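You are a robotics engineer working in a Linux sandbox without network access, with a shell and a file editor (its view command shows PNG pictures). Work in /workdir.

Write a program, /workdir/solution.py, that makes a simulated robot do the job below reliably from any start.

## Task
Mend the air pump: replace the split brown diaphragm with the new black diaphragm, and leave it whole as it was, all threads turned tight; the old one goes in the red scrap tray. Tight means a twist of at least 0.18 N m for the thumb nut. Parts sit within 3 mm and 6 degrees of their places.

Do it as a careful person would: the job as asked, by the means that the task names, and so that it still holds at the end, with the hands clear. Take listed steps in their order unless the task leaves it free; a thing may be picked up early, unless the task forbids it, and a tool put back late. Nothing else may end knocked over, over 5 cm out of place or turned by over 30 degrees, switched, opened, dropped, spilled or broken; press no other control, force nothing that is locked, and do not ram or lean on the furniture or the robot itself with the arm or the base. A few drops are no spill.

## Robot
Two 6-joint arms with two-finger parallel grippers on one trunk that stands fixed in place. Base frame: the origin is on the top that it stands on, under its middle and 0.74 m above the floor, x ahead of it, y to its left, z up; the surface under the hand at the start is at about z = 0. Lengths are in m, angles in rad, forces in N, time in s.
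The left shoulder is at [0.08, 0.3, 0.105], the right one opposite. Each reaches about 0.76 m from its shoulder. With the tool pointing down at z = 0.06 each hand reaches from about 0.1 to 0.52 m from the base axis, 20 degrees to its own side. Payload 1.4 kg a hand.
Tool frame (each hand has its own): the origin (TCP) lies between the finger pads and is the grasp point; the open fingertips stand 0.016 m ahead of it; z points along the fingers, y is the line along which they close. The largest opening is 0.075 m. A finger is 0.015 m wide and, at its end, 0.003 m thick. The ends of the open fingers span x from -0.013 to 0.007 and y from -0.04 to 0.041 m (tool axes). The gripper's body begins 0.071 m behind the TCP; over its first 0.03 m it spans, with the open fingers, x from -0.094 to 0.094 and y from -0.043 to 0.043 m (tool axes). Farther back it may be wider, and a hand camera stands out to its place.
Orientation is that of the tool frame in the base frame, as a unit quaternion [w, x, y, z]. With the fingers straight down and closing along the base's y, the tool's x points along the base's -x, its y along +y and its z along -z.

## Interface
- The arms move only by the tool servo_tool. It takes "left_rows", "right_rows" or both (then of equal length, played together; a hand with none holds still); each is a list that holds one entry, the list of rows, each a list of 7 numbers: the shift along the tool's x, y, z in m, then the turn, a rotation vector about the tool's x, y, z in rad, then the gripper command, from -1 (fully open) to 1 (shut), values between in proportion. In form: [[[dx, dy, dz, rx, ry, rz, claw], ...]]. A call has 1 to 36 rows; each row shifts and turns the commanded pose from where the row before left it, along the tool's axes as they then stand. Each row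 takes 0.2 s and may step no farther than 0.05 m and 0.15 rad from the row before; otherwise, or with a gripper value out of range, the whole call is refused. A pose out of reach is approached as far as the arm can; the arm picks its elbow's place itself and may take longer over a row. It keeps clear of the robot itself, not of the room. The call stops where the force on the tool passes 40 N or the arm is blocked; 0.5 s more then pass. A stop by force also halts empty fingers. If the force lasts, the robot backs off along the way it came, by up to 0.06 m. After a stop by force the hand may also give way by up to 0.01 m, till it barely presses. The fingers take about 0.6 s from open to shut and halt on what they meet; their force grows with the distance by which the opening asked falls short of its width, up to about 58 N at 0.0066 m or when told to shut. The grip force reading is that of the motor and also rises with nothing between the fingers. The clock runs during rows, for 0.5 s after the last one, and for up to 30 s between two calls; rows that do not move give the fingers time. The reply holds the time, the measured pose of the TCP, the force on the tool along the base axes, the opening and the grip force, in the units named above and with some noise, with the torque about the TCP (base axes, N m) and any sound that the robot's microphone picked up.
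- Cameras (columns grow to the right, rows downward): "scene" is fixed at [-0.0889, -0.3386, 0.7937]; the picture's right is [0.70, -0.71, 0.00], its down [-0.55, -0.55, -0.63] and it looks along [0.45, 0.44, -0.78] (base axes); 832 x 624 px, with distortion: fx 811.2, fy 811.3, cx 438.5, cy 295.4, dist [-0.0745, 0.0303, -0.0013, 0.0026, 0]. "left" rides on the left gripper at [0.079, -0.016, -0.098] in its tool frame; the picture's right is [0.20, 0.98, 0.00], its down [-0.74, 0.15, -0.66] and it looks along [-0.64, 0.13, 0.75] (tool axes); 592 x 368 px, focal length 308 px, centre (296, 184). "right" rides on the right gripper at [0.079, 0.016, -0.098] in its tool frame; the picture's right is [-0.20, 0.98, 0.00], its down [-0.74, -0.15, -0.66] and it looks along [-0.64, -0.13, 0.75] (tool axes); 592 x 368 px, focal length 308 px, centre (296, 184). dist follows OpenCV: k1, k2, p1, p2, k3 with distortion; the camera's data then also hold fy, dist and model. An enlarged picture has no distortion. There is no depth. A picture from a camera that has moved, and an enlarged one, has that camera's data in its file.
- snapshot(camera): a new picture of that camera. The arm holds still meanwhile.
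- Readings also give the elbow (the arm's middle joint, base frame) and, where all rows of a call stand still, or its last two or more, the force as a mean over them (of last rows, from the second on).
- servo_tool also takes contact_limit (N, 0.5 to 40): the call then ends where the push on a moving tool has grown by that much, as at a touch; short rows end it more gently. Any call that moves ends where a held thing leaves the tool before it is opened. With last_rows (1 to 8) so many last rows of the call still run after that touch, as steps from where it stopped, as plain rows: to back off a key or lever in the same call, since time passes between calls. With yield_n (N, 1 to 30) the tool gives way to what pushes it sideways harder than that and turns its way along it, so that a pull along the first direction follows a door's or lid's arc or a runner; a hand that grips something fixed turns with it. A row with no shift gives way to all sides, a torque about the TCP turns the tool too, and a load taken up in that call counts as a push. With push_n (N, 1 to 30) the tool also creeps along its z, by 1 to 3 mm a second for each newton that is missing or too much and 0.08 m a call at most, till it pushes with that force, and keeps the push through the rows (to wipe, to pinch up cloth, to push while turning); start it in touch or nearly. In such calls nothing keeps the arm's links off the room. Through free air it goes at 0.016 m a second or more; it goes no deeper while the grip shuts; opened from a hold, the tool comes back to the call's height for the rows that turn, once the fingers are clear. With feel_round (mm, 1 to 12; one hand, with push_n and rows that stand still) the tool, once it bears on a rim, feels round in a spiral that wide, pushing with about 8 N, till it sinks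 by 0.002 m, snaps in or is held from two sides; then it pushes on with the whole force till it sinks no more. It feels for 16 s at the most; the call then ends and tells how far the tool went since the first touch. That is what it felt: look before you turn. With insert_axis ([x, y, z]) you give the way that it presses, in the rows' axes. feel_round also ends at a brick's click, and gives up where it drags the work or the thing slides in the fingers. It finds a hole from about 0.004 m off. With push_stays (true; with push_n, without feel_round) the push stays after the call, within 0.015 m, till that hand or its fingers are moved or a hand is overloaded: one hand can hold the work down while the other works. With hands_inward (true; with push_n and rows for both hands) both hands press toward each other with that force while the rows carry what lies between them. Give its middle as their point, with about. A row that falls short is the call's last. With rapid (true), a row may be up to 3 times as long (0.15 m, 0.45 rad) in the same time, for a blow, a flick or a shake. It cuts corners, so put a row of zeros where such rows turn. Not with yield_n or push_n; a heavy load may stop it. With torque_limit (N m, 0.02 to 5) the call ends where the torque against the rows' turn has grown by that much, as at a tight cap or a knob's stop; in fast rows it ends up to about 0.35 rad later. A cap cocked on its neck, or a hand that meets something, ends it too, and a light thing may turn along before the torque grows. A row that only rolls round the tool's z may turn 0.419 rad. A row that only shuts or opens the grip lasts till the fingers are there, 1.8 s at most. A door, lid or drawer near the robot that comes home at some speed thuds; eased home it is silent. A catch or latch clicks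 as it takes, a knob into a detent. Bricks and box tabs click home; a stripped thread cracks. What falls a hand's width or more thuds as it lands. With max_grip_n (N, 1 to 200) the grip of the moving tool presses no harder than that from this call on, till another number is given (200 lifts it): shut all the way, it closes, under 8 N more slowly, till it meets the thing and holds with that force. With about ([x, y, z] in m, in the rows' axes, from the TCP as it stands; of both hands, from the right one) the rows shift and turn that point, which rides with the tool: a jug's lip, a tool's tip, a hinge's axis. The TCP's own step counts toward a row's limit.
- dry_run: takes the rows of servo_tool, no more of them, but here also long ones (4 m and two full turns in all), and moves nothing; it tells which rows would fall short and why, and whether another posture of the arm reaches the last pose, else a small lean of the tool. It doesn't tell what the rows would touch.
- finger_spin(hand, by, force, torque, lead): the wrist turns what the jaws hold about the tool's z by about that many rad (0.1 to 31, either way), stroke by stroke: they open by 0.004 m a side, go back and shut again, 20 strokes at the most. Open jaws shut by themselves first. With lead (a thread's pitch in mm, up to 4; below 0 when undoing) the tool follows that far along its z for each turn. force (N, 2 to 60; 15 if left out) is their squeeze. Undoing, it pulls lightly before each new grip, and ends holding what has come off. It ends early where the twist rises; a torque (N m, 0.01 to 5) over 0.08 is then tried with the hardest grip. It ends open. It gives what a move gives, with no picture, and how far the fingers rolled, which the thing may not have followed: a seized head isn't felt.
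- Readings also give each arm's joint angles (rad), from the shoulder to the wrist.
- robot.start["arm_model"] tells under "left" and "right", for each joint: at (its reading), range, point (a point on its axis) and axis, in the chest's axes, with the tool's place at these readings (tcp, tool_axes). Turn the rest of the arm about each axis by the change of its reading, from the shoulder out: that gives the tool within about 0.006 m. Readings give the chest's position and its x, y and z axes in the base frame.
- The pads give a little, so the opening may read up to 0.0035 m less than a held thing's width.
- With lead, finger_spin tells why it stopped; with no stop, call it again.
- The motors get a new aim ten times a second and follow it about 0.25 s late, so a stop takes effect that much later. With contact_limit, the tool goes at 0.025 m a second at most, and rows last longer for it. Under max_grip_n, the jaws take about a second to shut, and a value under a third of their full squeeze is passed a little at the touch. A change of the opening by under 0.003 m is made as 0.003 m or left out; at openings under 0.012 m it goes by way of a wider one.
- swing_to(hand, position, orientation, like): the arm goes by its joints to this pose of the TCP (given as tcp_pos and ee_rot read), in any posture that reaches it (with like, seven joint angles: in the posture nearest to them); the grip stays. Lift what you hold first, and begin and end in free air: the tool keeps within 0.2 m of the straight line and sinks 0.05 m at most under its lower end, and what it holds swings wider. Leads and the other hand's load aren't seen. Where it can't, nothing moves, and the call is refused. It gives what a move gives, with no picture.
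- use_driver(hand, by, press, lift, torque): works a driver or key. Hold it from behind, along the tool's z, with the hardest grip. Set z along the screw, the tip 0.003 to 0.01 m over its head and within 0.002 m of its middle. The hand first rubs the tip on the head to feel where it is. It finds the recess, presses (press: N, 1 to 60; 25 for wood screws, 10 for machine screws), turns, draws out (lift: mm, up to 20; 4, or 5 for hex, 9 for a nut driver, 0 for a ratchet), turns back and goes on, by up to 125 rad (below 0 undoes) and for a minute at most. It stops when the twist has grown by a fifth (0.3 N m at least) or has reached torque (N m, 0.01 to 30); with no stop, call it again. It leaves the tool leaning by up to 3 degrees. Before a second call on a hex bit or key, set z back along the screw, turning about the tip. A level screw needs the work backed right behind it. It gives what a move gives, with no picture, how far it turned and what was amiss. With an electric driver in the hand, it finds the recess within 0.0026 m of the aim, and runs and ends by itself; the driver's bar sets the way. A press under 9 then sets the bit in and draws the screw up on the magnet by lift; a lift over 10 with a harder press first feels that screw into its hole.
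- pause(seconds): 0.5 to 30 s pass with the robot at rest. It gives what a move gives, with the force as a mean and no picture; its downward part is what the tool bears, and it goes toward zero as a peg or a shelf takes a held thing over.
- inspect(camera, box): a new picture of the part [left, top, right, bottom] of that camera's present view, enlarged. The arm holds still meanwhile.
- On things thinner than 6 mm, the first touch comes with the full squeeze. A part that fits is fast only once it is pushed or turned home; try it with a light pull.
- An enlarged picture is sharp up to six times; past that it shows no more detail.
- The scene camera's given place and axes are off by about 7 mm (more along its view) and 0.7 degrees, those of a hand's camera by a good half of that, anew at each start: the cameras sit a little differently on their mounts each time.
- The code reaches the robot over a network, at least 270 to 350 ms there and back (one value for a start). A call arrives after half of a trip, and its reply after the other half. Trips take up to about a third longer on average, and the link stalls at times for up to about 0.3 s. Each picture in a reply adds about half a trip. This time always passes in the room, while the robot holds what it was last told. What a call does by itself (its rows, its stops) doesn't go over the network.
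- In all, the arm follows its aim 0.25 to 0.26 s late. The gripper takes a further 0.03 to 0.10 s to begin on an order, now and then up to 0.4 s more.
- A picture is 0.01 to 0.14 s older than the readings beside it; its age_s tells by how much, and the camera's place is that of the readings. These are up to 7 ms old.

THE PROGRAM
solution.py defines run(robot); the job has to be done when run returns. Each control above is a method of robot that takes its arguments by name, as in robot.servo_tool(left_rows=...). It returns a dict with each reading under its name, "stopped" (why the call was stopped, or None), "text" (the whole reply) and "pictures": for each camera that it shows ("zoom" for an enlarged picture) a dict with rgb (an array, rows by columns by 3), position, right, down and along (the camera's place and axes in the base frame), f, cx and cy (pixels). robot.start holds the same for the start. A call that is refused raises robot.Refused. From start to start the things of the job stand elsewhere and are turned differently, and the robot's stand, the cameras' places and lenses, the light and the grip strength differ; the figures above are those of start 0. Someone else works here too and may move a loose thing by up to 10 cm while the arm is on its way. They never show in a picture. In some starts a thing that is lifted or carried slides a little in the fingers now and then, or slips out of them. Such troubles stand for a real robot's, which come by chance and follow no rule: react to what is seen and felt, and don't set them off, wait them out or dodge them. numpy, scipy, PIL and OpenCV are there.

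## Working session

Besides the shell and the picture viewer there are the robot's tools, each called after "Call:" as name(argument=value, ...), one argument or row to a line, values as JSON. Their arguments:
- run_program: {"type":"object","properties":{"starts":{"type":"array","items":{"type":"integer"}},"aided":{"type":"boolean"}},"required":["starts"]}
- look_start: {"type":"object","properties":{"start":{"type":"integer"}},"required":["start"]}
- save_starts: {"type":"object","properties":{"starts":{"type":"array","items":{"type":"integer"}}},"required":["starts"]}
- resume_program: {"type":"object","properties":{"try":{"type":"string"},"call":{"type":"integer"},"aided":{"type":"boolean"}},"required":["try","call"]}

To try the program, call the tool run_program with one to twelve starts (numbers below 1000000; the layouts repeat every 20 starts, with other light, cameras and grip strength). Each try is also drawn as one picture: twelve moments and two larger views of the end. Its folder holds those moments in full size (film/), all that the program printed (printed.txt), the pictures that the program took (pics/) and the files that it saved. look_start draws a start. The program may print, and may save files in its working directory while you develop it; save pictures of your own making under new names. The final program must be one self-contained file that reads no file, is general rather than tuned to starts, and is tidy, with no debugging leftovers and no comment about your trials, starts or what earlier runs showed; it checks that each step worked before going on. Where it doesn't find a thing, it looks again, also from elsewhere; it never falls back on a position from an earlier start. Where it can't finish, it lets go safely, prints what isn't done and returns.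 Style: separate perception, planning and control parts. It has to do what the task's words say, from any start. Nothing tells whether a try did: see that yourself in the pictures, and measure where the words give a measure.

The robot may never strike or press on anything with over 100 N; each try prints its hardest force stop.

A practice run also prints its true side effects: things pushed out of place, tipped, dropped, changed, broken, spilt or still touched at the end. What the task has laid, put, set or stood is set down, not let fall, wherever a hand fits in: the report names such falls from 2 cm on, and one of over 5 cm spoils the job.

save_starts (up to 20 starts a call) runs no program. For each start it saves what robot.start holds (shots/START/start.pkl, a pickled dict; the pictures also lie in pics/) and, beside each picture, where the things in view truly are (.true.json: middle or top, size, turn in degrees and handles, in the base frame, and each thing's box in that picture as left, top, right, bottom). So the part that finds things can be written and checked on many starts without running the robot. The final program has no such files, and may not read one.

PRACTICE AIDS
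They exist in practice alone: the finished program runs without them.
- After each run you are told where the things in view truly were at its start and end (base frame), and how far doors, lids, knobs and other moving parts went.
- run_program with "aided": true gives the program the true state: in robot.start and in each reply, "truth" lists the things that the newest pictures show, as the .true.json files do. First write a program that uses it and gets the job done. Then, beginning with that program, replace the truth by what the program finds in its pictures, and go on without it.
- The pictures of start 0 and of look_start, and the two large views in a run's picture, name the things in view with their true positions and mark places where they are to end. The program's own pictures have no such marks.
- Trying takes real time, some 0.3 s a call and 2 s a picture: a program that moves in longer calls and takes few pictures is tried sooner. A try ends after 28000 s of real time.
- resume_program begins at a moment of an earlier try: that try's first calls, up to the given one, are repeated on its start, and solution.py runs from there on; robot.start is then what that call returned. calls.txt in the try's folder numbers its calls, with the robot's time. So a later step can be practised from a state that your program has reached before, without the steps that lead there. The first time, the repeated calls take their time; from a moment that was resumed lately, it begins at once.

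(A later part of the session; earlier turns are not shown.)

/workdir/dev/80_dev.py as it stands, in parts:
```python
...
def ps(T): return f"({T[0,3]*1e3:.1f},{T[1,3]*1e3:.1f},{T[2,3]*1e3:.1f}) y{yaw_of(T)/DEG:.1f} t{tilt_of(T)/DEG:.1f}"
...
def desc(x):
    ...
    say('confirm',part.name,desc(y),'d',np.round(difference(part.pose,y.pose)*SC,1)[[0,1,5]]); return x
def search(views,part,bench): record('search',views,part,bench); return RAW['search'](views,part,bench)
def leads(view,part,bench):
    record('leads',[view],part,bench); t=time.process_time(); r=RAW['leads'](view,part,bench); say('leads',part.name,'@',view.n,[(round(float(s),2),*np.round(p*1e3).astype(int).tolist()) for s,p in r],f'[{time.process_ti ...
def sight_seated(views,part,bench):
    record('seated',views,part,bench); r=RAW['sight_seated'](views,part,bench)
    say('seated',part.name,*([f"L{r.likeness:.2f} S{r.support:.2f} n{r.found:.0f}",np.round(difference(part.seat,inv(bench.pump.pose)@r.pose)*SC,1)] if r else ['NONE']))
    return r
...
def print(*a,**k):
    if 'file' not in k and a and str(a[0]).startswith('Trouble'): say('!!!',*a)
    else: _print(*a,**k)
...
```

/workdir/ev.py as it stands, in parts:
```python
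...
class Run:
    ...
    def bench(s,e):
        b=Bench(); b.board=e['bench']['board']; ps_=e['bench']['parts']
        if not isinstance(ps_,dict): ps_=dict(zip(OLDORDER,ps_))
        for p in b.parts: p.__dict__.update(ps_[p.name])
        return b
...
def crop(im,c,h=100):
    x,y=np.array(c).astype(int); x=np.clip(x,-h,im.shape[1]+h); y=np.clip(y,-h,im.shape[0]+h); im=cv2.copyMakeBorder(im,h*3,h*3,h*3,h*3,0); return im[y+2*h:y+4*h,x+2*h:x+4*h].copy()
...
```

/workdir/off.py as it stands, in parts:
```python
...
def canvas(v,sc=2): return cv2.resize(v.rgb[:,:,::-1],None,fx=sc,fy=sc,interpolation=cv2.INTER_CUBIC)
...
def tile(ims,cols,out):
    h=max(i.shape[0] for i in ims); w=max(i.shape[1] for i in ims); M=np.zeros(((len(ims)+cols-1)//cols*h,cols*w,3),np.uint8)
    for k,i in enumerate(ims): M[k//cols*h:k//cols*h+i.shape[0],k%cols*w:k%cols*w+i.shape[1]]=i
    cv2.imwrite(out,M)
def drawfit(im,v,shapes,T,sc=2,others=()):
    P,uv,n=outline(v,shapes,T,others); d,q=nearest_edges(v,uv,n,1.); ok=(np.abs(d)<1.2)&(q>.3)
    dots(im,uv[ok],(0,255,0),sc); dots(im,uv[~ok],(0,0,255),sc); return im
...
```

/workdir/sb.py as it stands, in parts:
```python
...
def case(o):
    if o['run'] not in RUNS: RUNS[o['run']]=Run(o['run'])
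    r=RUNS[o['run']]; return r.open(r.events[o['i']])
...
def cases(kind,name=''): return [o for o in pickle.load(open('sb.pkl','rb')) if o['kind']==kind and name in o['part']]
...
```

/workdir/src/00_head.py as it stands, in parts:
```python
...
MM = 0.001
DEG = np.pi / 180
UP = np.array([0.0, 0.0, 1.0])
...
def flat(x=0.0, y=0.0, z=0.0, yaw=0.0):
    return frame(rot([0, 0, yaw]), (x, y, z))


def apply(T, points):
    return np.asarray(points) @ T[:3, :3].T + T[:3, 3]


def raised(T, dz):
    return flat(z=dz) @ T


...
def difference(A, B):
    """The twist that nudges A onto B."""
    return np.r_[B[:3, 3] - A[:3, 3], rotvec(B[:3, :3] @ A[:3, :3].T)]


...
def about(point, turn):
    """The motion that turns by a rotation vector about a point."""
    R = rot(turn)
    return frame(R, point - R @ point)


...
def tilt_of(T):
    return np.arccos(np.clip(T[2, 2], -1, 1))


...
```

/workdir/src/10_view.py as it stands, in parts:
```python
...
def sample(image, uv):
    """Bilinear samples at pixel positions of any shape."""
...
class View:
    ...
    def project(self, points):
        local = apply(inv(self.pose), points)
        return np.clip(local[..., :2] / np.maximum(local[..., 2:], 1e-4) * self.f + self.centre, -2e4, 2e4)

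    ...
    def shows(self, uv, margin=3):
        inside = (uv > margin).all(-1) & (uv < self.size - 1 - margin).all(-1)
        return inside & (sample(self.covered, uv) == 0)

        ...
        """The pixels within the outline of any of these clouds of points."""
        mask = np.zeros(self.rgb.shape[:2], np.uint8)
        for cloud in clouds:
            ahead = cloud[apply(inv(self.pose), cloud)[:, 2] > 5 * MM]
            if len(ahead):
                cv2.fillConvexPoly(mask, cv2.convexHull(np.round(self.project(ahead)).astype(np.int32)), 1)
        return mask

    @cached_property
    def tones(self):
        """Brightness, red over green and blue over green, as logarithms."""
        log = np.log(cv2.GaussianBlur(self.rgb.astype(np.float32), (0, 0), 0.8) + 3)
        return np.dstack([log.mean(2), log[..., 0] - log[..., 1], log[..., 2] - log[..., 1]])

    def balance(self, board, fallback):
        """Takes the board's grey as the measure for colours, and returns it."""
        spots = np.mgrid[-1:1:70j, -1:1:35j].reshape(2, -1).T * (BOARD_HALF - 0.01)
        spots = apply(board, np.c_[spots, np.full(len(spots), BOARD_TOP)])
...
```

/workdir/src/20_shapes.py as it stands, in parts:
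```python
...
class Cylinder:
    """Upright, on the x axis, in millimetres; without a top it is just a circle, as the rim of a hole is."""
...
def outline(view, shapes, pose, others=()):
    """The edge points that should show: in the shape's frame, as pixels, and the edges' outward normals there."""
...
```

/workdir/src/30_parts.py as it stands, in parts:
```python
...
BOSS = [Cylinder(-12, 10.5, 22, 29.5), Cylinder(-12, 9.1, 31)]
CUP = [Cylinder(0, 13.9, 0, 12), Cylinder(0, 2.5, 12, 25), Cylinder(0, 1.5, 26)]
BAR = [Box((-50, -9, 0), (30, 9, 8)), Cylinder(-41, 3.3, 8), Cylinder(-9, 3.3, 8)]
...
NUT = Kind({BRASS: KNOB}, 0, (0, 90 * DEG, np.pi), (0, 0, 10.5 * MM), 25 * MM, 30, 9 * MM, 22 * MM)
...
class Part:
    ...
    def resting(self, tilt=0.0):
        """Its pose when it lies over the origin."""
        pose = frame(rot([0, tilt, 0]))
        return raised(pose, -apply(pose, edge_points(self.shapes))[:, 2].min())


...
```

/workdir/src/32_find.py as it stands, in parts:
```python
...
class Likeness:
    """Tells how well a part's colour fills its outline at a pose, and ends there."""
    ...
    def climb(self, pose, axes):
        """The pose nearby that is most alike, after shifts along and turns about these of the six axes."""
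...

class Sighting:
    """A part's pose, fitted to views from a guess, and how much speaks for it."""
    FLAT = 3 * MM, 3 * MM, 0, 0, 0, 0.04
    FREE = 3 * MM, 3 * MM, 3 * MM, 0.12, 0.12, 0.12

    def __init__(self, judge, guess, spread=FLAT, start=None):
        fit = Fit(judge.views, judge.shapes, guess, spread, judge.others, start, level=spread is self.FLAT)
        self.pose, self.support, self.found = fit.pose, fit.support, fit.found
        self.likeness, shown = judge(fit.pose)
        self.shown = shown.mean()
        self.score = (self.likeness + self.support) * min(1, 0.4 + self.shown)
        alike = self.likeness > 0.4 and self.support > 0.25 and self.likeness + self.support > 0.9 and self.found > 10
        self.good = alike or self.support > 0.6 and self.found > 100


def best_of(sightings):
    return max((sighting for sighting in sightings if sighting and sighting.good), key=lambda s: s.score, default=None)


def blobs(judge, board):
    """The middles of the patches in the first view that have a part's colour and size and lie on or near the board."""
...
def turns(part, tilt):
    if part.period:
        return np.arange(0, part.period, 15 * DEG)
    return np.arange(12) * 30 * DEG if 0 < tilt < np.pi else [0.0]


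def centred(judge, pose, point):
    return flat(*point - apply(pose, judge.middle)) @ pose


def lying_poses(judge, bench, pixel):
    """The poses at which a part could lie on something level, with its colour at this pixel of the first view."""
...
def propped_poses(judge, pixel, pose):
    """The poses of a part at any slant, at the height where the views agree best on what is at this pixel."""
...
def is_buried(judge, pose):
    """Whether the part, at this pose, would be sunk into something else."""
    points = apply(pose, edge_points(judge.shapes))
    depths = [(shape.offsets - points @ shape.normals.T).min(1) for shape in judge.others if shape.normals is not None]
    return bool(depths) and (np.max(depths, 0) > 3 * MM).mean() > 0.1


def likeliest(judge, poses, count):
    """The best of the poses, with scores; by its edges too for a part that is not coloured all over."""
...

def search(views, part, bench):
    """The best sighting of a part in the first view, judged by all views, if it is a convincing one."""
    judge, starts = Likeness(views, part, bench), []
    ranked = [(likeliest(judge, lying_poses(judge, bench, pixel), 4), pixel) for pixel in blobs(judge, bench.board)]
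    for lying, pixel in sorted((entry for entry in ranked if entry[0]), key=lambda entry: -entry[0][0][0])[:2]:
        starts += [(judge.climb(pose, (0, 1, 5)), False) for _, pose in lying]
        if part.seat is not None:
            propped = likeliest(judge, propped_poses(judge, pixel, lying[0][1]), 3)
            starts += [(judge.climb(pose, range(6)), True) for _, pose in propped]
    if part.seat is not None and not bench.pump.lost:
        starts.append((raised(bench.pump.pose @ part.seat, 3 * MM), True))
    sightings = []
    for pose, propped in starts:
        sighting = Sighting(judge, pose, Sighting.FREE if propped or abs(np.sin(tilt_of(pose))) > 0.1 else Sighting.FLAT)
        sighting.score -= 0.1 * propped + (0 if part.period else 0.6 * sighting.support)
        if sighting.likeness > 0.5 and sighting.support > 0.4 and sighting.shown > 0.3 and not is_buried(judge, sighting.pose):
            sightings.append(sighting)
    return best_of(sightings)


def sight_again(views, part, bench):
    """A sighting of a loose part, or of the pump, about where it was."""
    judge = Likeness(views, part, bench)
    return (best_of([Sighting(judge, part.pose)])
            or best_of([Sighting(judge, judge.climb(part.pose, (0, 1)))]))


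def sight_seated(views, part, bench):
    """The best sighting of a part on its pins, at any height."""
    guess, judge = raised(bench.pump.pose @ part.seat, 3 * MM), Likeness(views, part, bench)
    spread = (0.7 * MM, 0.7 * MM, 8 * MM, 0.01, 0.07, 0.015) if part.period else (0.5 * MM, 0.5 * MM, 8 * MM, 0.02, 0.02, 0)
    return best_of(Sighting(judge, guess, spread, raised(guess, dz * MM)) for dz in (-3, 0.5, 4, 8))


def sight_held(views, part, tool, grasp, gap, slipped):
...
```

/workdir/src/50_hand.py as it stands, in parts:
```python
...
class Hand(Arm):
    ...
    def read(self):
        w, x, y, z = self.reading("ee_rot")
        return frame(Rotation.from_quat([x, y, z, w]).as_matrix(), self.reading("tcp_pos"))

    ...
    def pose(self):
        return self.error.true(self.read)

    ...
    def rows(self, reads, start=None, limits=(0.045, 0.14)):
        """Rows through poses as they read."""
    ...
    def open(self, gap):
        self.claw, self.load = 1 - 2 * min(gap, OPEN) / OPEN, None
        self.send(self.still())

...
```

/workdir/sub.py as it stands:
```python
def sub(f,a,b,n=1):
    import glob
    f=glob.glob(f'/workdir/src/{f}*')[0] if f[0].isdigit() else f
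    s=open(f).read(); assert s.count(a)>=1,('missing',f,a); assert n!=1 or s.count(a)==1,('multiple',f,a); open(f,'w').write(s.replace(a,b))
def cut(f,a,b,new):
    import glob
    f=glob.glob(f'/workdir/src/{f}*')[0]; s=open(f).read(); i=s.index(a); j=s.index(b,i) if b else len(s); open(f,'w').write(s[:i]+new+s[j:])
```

View /workdir/v/a.png

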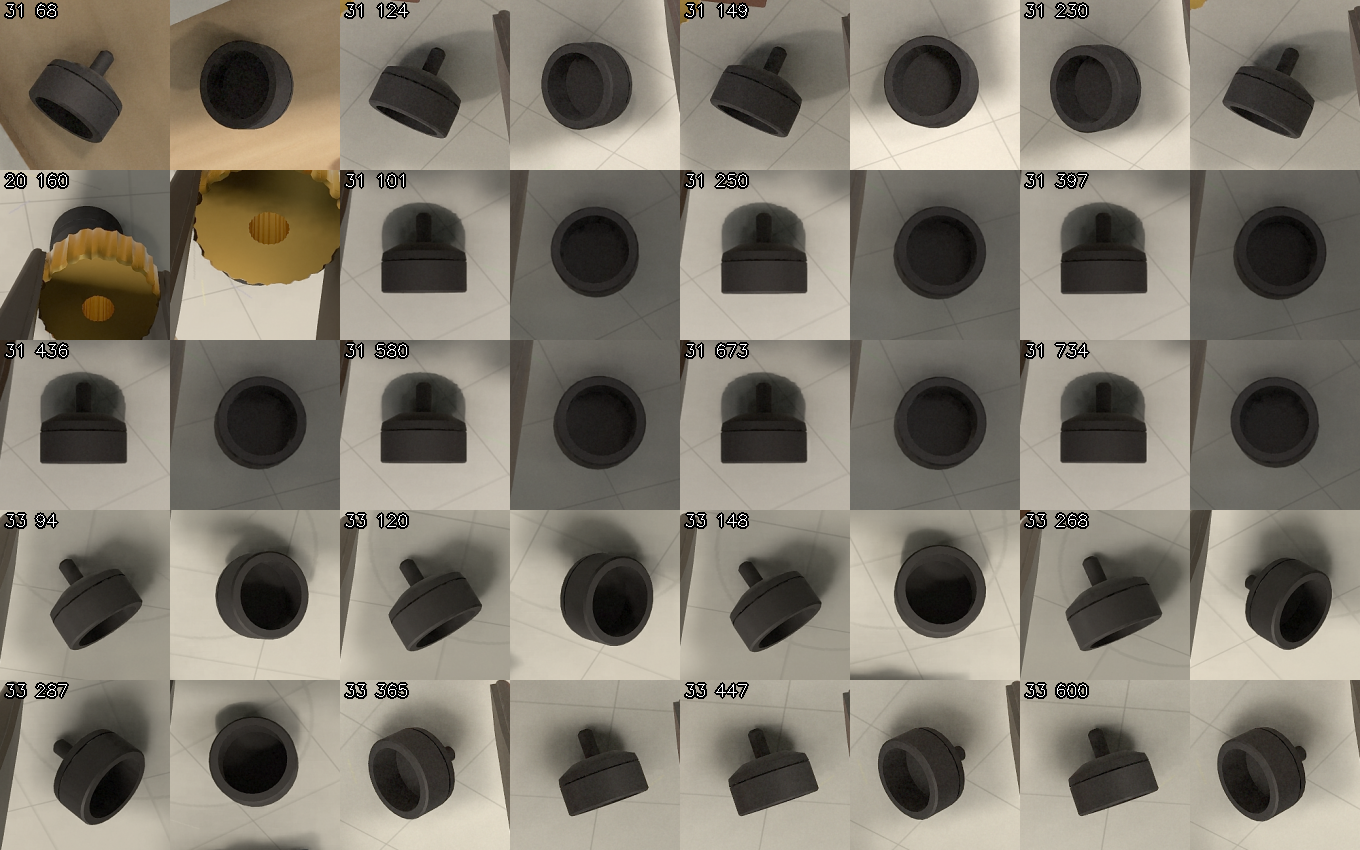

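```bash
cd /workdir && cat > t70.py <<'E'
from sb import *
ims=[]
for run,n in (('050_start31',101),('050_start33',94)):
    o=next(o for o in cases('search','new') if o['run']==run and o['n']==n); views,part,b,e=case(o); print(o['true'])
    j=Likeness(views,part,b)
    for px in blobs(j,b.board)[:2]:
        for sc,p in likeliest(j,lying_poses(j,b,px),4):
            q=j.climb(p,(0,1,5)); s=Sighting(j,q,Sighting.FREE); print(np.round(px),round(sc,2),ps(p),'|',ps(q),'|',desc(s))
    best=max((Sighting(j,centred(j,flat(yaw=y)@part.resting(131*DEG),o['true'][0][0])@flat(z=-.007),Sighting.FREE) for y in np.arange(24)*15*DEG),key=lambda s:s.score); print('best',desc(best),ps(part.resting(131*DEG)))
    for v in views: ims.append(crop(drawfit(canvas(v,2),v,part.shapes,best.pose,2),2*v.project(best.pose[:3,3]),170))
tile(ims,4,'v/a.png')
E
python3 t70.py
```

```text
[(array([0.28, 0.12, 0.02]), 131, np.float64(-0.7615154808998161))]
[306. 187.] 0.77 (275.1,123.7,9.0) y0.0 t0.0 | (277.8,125.5,9.0) y-22.9 t0.0 | L0.86 S0.21 n103 v1.00 BAD (276.9,125.3,9.8) y-22.9 t1.5
[306. 187.] 0.69 (280.3,125.7,15.5) y150.0 t28.0 | (276.1,121.4,15.5) y134.7 t28.0 | L0.74 S0.13 n63 v1.00 BAD (276.5,120.9,15.7) y134.7 t29.9
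[306. 187.] 0.68 (275.4,128.5,15.5) y-30.0 t28.0 | (274.0,125.4,15.5) y-45.3 t28.0 | L0.77 S0.15 n73 v1.00 BAD (273.7,125.1,14.9) y-45.3 t27.9
[306. 187.] 0.68 (275.1,127.1,15.5) y0.0 t28.0 | (273.5,124.7,15.5) y-26.7 t28.0 | L0.74 S0.15 n71 v1.00 BAD (273.9,125.1,15.2) y-26.7 t28.7
[263.  29.] 0.34 (292.1,159.5,27.4) y-120.0 t131.0 | (294.9,160.2,27.4) y-135.3 t131.0 | L0.36 S0.06 n13 v0.60 BAD (294.8,160.6,28.0) y-135.3 t131.0
[263.  29.] 0.32 (290.5,161.1,27.4) y-150.0 t131.0 | (294.7,160.5,27.4) y-123.3 t131.0 | L0.37 S0.05 n9 v0.58 BAD (294.6,160.7,27.5) y-123.3 t130.5
[263.  29.] 0.29 (294.4,158.9,27.4) y-90.0 t131.0 | (296.7,159.5,27.4) y-120.6 t131.0 | L0.35 S0.04 n9 v0.57 BAD (297.1,159.1,26.9) y-120.6 t131.1
[263.  29.] 0.28 (291.2,158.0,22.9) y60.0 t90.0 | (293.6,162.7,22.9) y44.7 t90.0 | L0.35 S0.04 n6 v0.53 BAD (293.4,162.6,23.0) y-135.0 t90.8
best L0.73 S0.65 n248 v1.00 (271.1,116.9,27.2) y-120.0 t130.0 (0.0,0.0,18.4) y180.0 t131.0
[(array([0.31, 0.18, 0.02]), 131, np.float64(-1.137480754581916))]
[308. 189.] 0.67 (308.6,189.7,9.0) y0.0 t0.0 | (309.5,187.8,9.0) y-3.8 t0.0 | L0.70 S0.15 n71 v1.00 BAD (309.8,187.3,9.4) y-3.7 t4.1
[308. 189.] 0.6 (305.3,186.8,15.5) y120.0 t28.0 | (308.5,184.6,15.5) y89.4 t28.0 | L0.67 S0.30 n143 v1.00 (308.5,183.5,15.4) y89.4 t31.6
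[308. 189.] 0.59 (303.9,186.4,15.5) y90.0 t28.0 | (308.6,184.6,15.5) y90.0 t28.0 | L0.67 S0.30 n143 v1.00 (308.5,183.6,15.4) y90.0 t31.4
[308. 189.] 0.59 (306.8,189.3,15.5) y180.0 t28.0 | (312.3,189.3,15.5) y180.0 t28.0 | L0.66 S0.18 n87 v1.00 BAD (312.8,188.8,16.2) y-180.0 t30.5
best L0.68 S0.62 n260 v1.00 (312.2,193.1,27.7) y60.0 t129.3 (0.0,0.0,18.4) y180.0 t131.0
```

View /workdir/v/a.png

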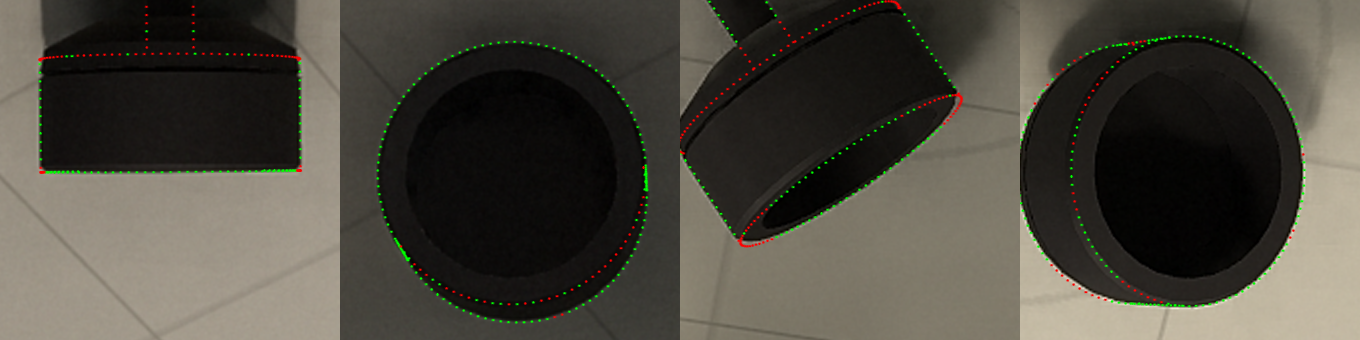

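```bash
cd /workdir && sed -n 106,116p src/10_view.py && python3 - <<'E'
from sub import *
s=open('/workdir/src/10_view.py').read()
i=s.index('    @cached_property\n    def gradients'); j=s.index('\n\n\n',i)
s=s[:j]+'''

    def grain(self, blur):
        """Where sharp edges run: the cosine and sine of twice their normals' angle, smeared over so many pixels."""
        du, dv = self.gradients
        field = np.dstack([(du * du - dv * dv).sum(2), 2 * (du * dv).sum(2)])
        field /= (du * du + dv * dv).sum(2, keepdims=True) + 0.03 ** 2
        return blur * (cv2.GaussianBlur(field, (0, 0), blur) - cv2.GaussianBlur(field, (0, 0), 2.5 * blur))'''+s[j:]
open('/workdir/src/10_view.py','w').write(s)
sub('30','CUP = [Cylinder(0, 13.9, 0, 12), Cylinder(0, 2.5, 12, 25), Cylinder(0, 1.5, 26)]','CUP = [Cylinder(0, 13.9, 0, 12), Cylinder(0, 10.5, 0), Cylinder(0, 2.5, 14, 25), Cylinder(0, 1.5, 26)]')
sub('32','''class Sighting:''','''def snapped(judge, poses):
    """The poses, each slid over the top to where its outline best meets edges in the views; the best first."""
    shifts, found = np.mgrid[-9:9:13j, -9:9:13j, :1].reshape(3, -1).T * MM, []
    grains = [view.grain(max(1, 1 * MM * view.f / norm(view.eye - poses[0][:3, 3]))) for view in judge.views]
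    for pose in poses:
        total, count, middle = np.zeros(len(shifts)), 20, apply(pose, judge.middle)
        for view, grain in zip(judge.views, grains):
            points, uv, normals = (rows[::2] for rows in outline(view, judge.shapes, pose, judge.others))
            moves = view.project(apply(pose, points) + shifts[:, None])
            doubled = np.c_[normals[:, 0] ** 2 - normals[:, 1] ** 2, 2 * normals.prod(1)]
            total += ((sample(grain, moves) * doubled).sum(2) * view.shows(moves)).sum(1)
            count += len(points)
        found.append((total.max() / count, flat(*shifts[total.argmax()]) @ pose))
    return [pose for _, pose in sorted(found, key=lambda entry: -entry[0]) if not is_buried(judge, pose)]


def twisted(part, pose):
    """The pose, turned a little either way about the vertical if that makes a difference."""
    return [about(pose[:3, 3], UP * yaw * DEG) @ pose for yaw in (range(-6, 7, 2) if part.period else [0])]


class Sighting:''')
sub('32','''    return np.arange(12) * 30 * DEG if 0 < tilt < np.pi else [0.0]''','''    return np.arange(24) * 15 * DEG if 0 < tilt < np.pi else [0.0]''')
cut('32','def search(','def sight_seated(','''def search(views, part, bench):
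    """The best sighting of a part in the first view, judged by all views, if it is a convincing one."""
    judge, starts = Likeness(views, part, bench), []
    ranked = [(likeliest(judge, lying_poses(judge, bench, pixel), 4), pixel) for pixel in blobs(judge, bench.board)]
    for lying, pixel in sorted((entry for entry in ranked if entry[0]), key=lambda entry: -entry[0][0][0])[:2]:
        if part.period:
            poses = [near for _, pose in lying for near in twisted(part, judge.climb(pose, (0, 1, 5)))]
        else:
            poses = list(lying_poses(judge, bench, pixel))
        starts += [(pose, False) for pose in snapped(judge, poses)[:6]]
        if part.seat is not None:
            propped = likeliest(judge, propped_poses(judge, pixel, lying[0][1]), 3)
            starts += [(judge.climb(pose, range(6)), True) for _, pose in propped]
    if part.seat is not None and not bench.pump.lost:
        starts.append((raised(bench.pump.pose @ part.seat, 3 * MM), True))
    sightings = []
    for pose, propped in starts:
        sighting = Sighting(judge, pose, Sighting.FREE if propped or abs(np.sin(tilt_of(pose))) > 0.1 else Sighting.FLAT)
        sighting.score -= 0.1 * propped + (0.6 * sighting.support if part.kind is NUT else 0)
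        if sighting.likeness > 0.5 and sighting.support > 0.4 and sighting.shown > 0.3 and not is_buried(judge, sighting.pose):
            sightings.append(sighting)
    return best_of(sightings)


def sight_again(views, part, bench):
    """A sighting of a loose part, or of the pump, about where it was."""
    judge = Likeness(views, part, bench)
    sightings = [Sighting(judge, part.pose)]
    if sightings[0].support < 0.65:
        sightings += [Sighting(judge, pose) for pose in snapped(judge, twisted(part, part.pose))[:2]]
    return best_of(sightings)


''')
E
time N=30 python3 sb.py search | cut -c1-130
```

```text
    @cached_property
    def gradients(self):
        colour = cv2.GaussianBlur(self.rgb.astype(np.float32), (0, 0), 0.9) + 14
        features = np.dstack([np.sqrt(colour.mean(2)) / 7, 1.5 * np.log(colour[..., 0] / colour[..., 1]),
                              1.5 * np.log(colour[..., 2] / colour[..., 1])])
        return derivative(features, 1, 0), derivative(features, 0, 1)


def line_filter(angle, width=1.1, length=3.5):
    """Answers to a thin dark line whose normal has this angle."""
    v, u = np.mgrid[-8:9, -8:9]
Counter({'none': 132, 'ok': 84, 'FALSE': 3, 'MISS': 1, 'POSE': 1}) time [1.9 6.5]
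050_start20 160 new dia MISS 
050_start31 193 new dia FALSE L0.67 S0.45 n63 v0.38 (339.7,-309.8,22.7) y-0.2 t86.0 err441 tilt131
050_start31 719 new dia FALSE L0.87 S0.53 n149 v0.42 (356.2,-346.3,49.0) y117.0 t81.8 err476 tilt131
050_start31 749 new dia FALSE L0.62 S0.48 n180 v0.40 (333.9,-288.0,58.1) y-73.6 t85.2 err420 tilt131
050_start33 171 new dia POSE L0.71 S0.42 n91 v0.56 (297.6,169.7,14.7) y60.0 t27.5 err9 tilt131
real	3m43.632s
user	7m17.490s
sys	0m1.425s
```

```bash
cd /workdir; wc -l src/*
```

```text
   123 src/00_head.py
   233 src/10_view.py
   167 src/20_shapes.py
    38 src/22_board.py
    43 src/25_fingers.py
   177 src/30_parts.py
   286 src/32_find.py
   145 src/40_kin.py
    98 src/42_clear.py
   208 src/45_plan.py
   112 src/47_two.py
   184 src/50_hand.py
   141 src/55_station.py
   238 src/57_skills.py
   326 src/60_job.py
  2519 total
```

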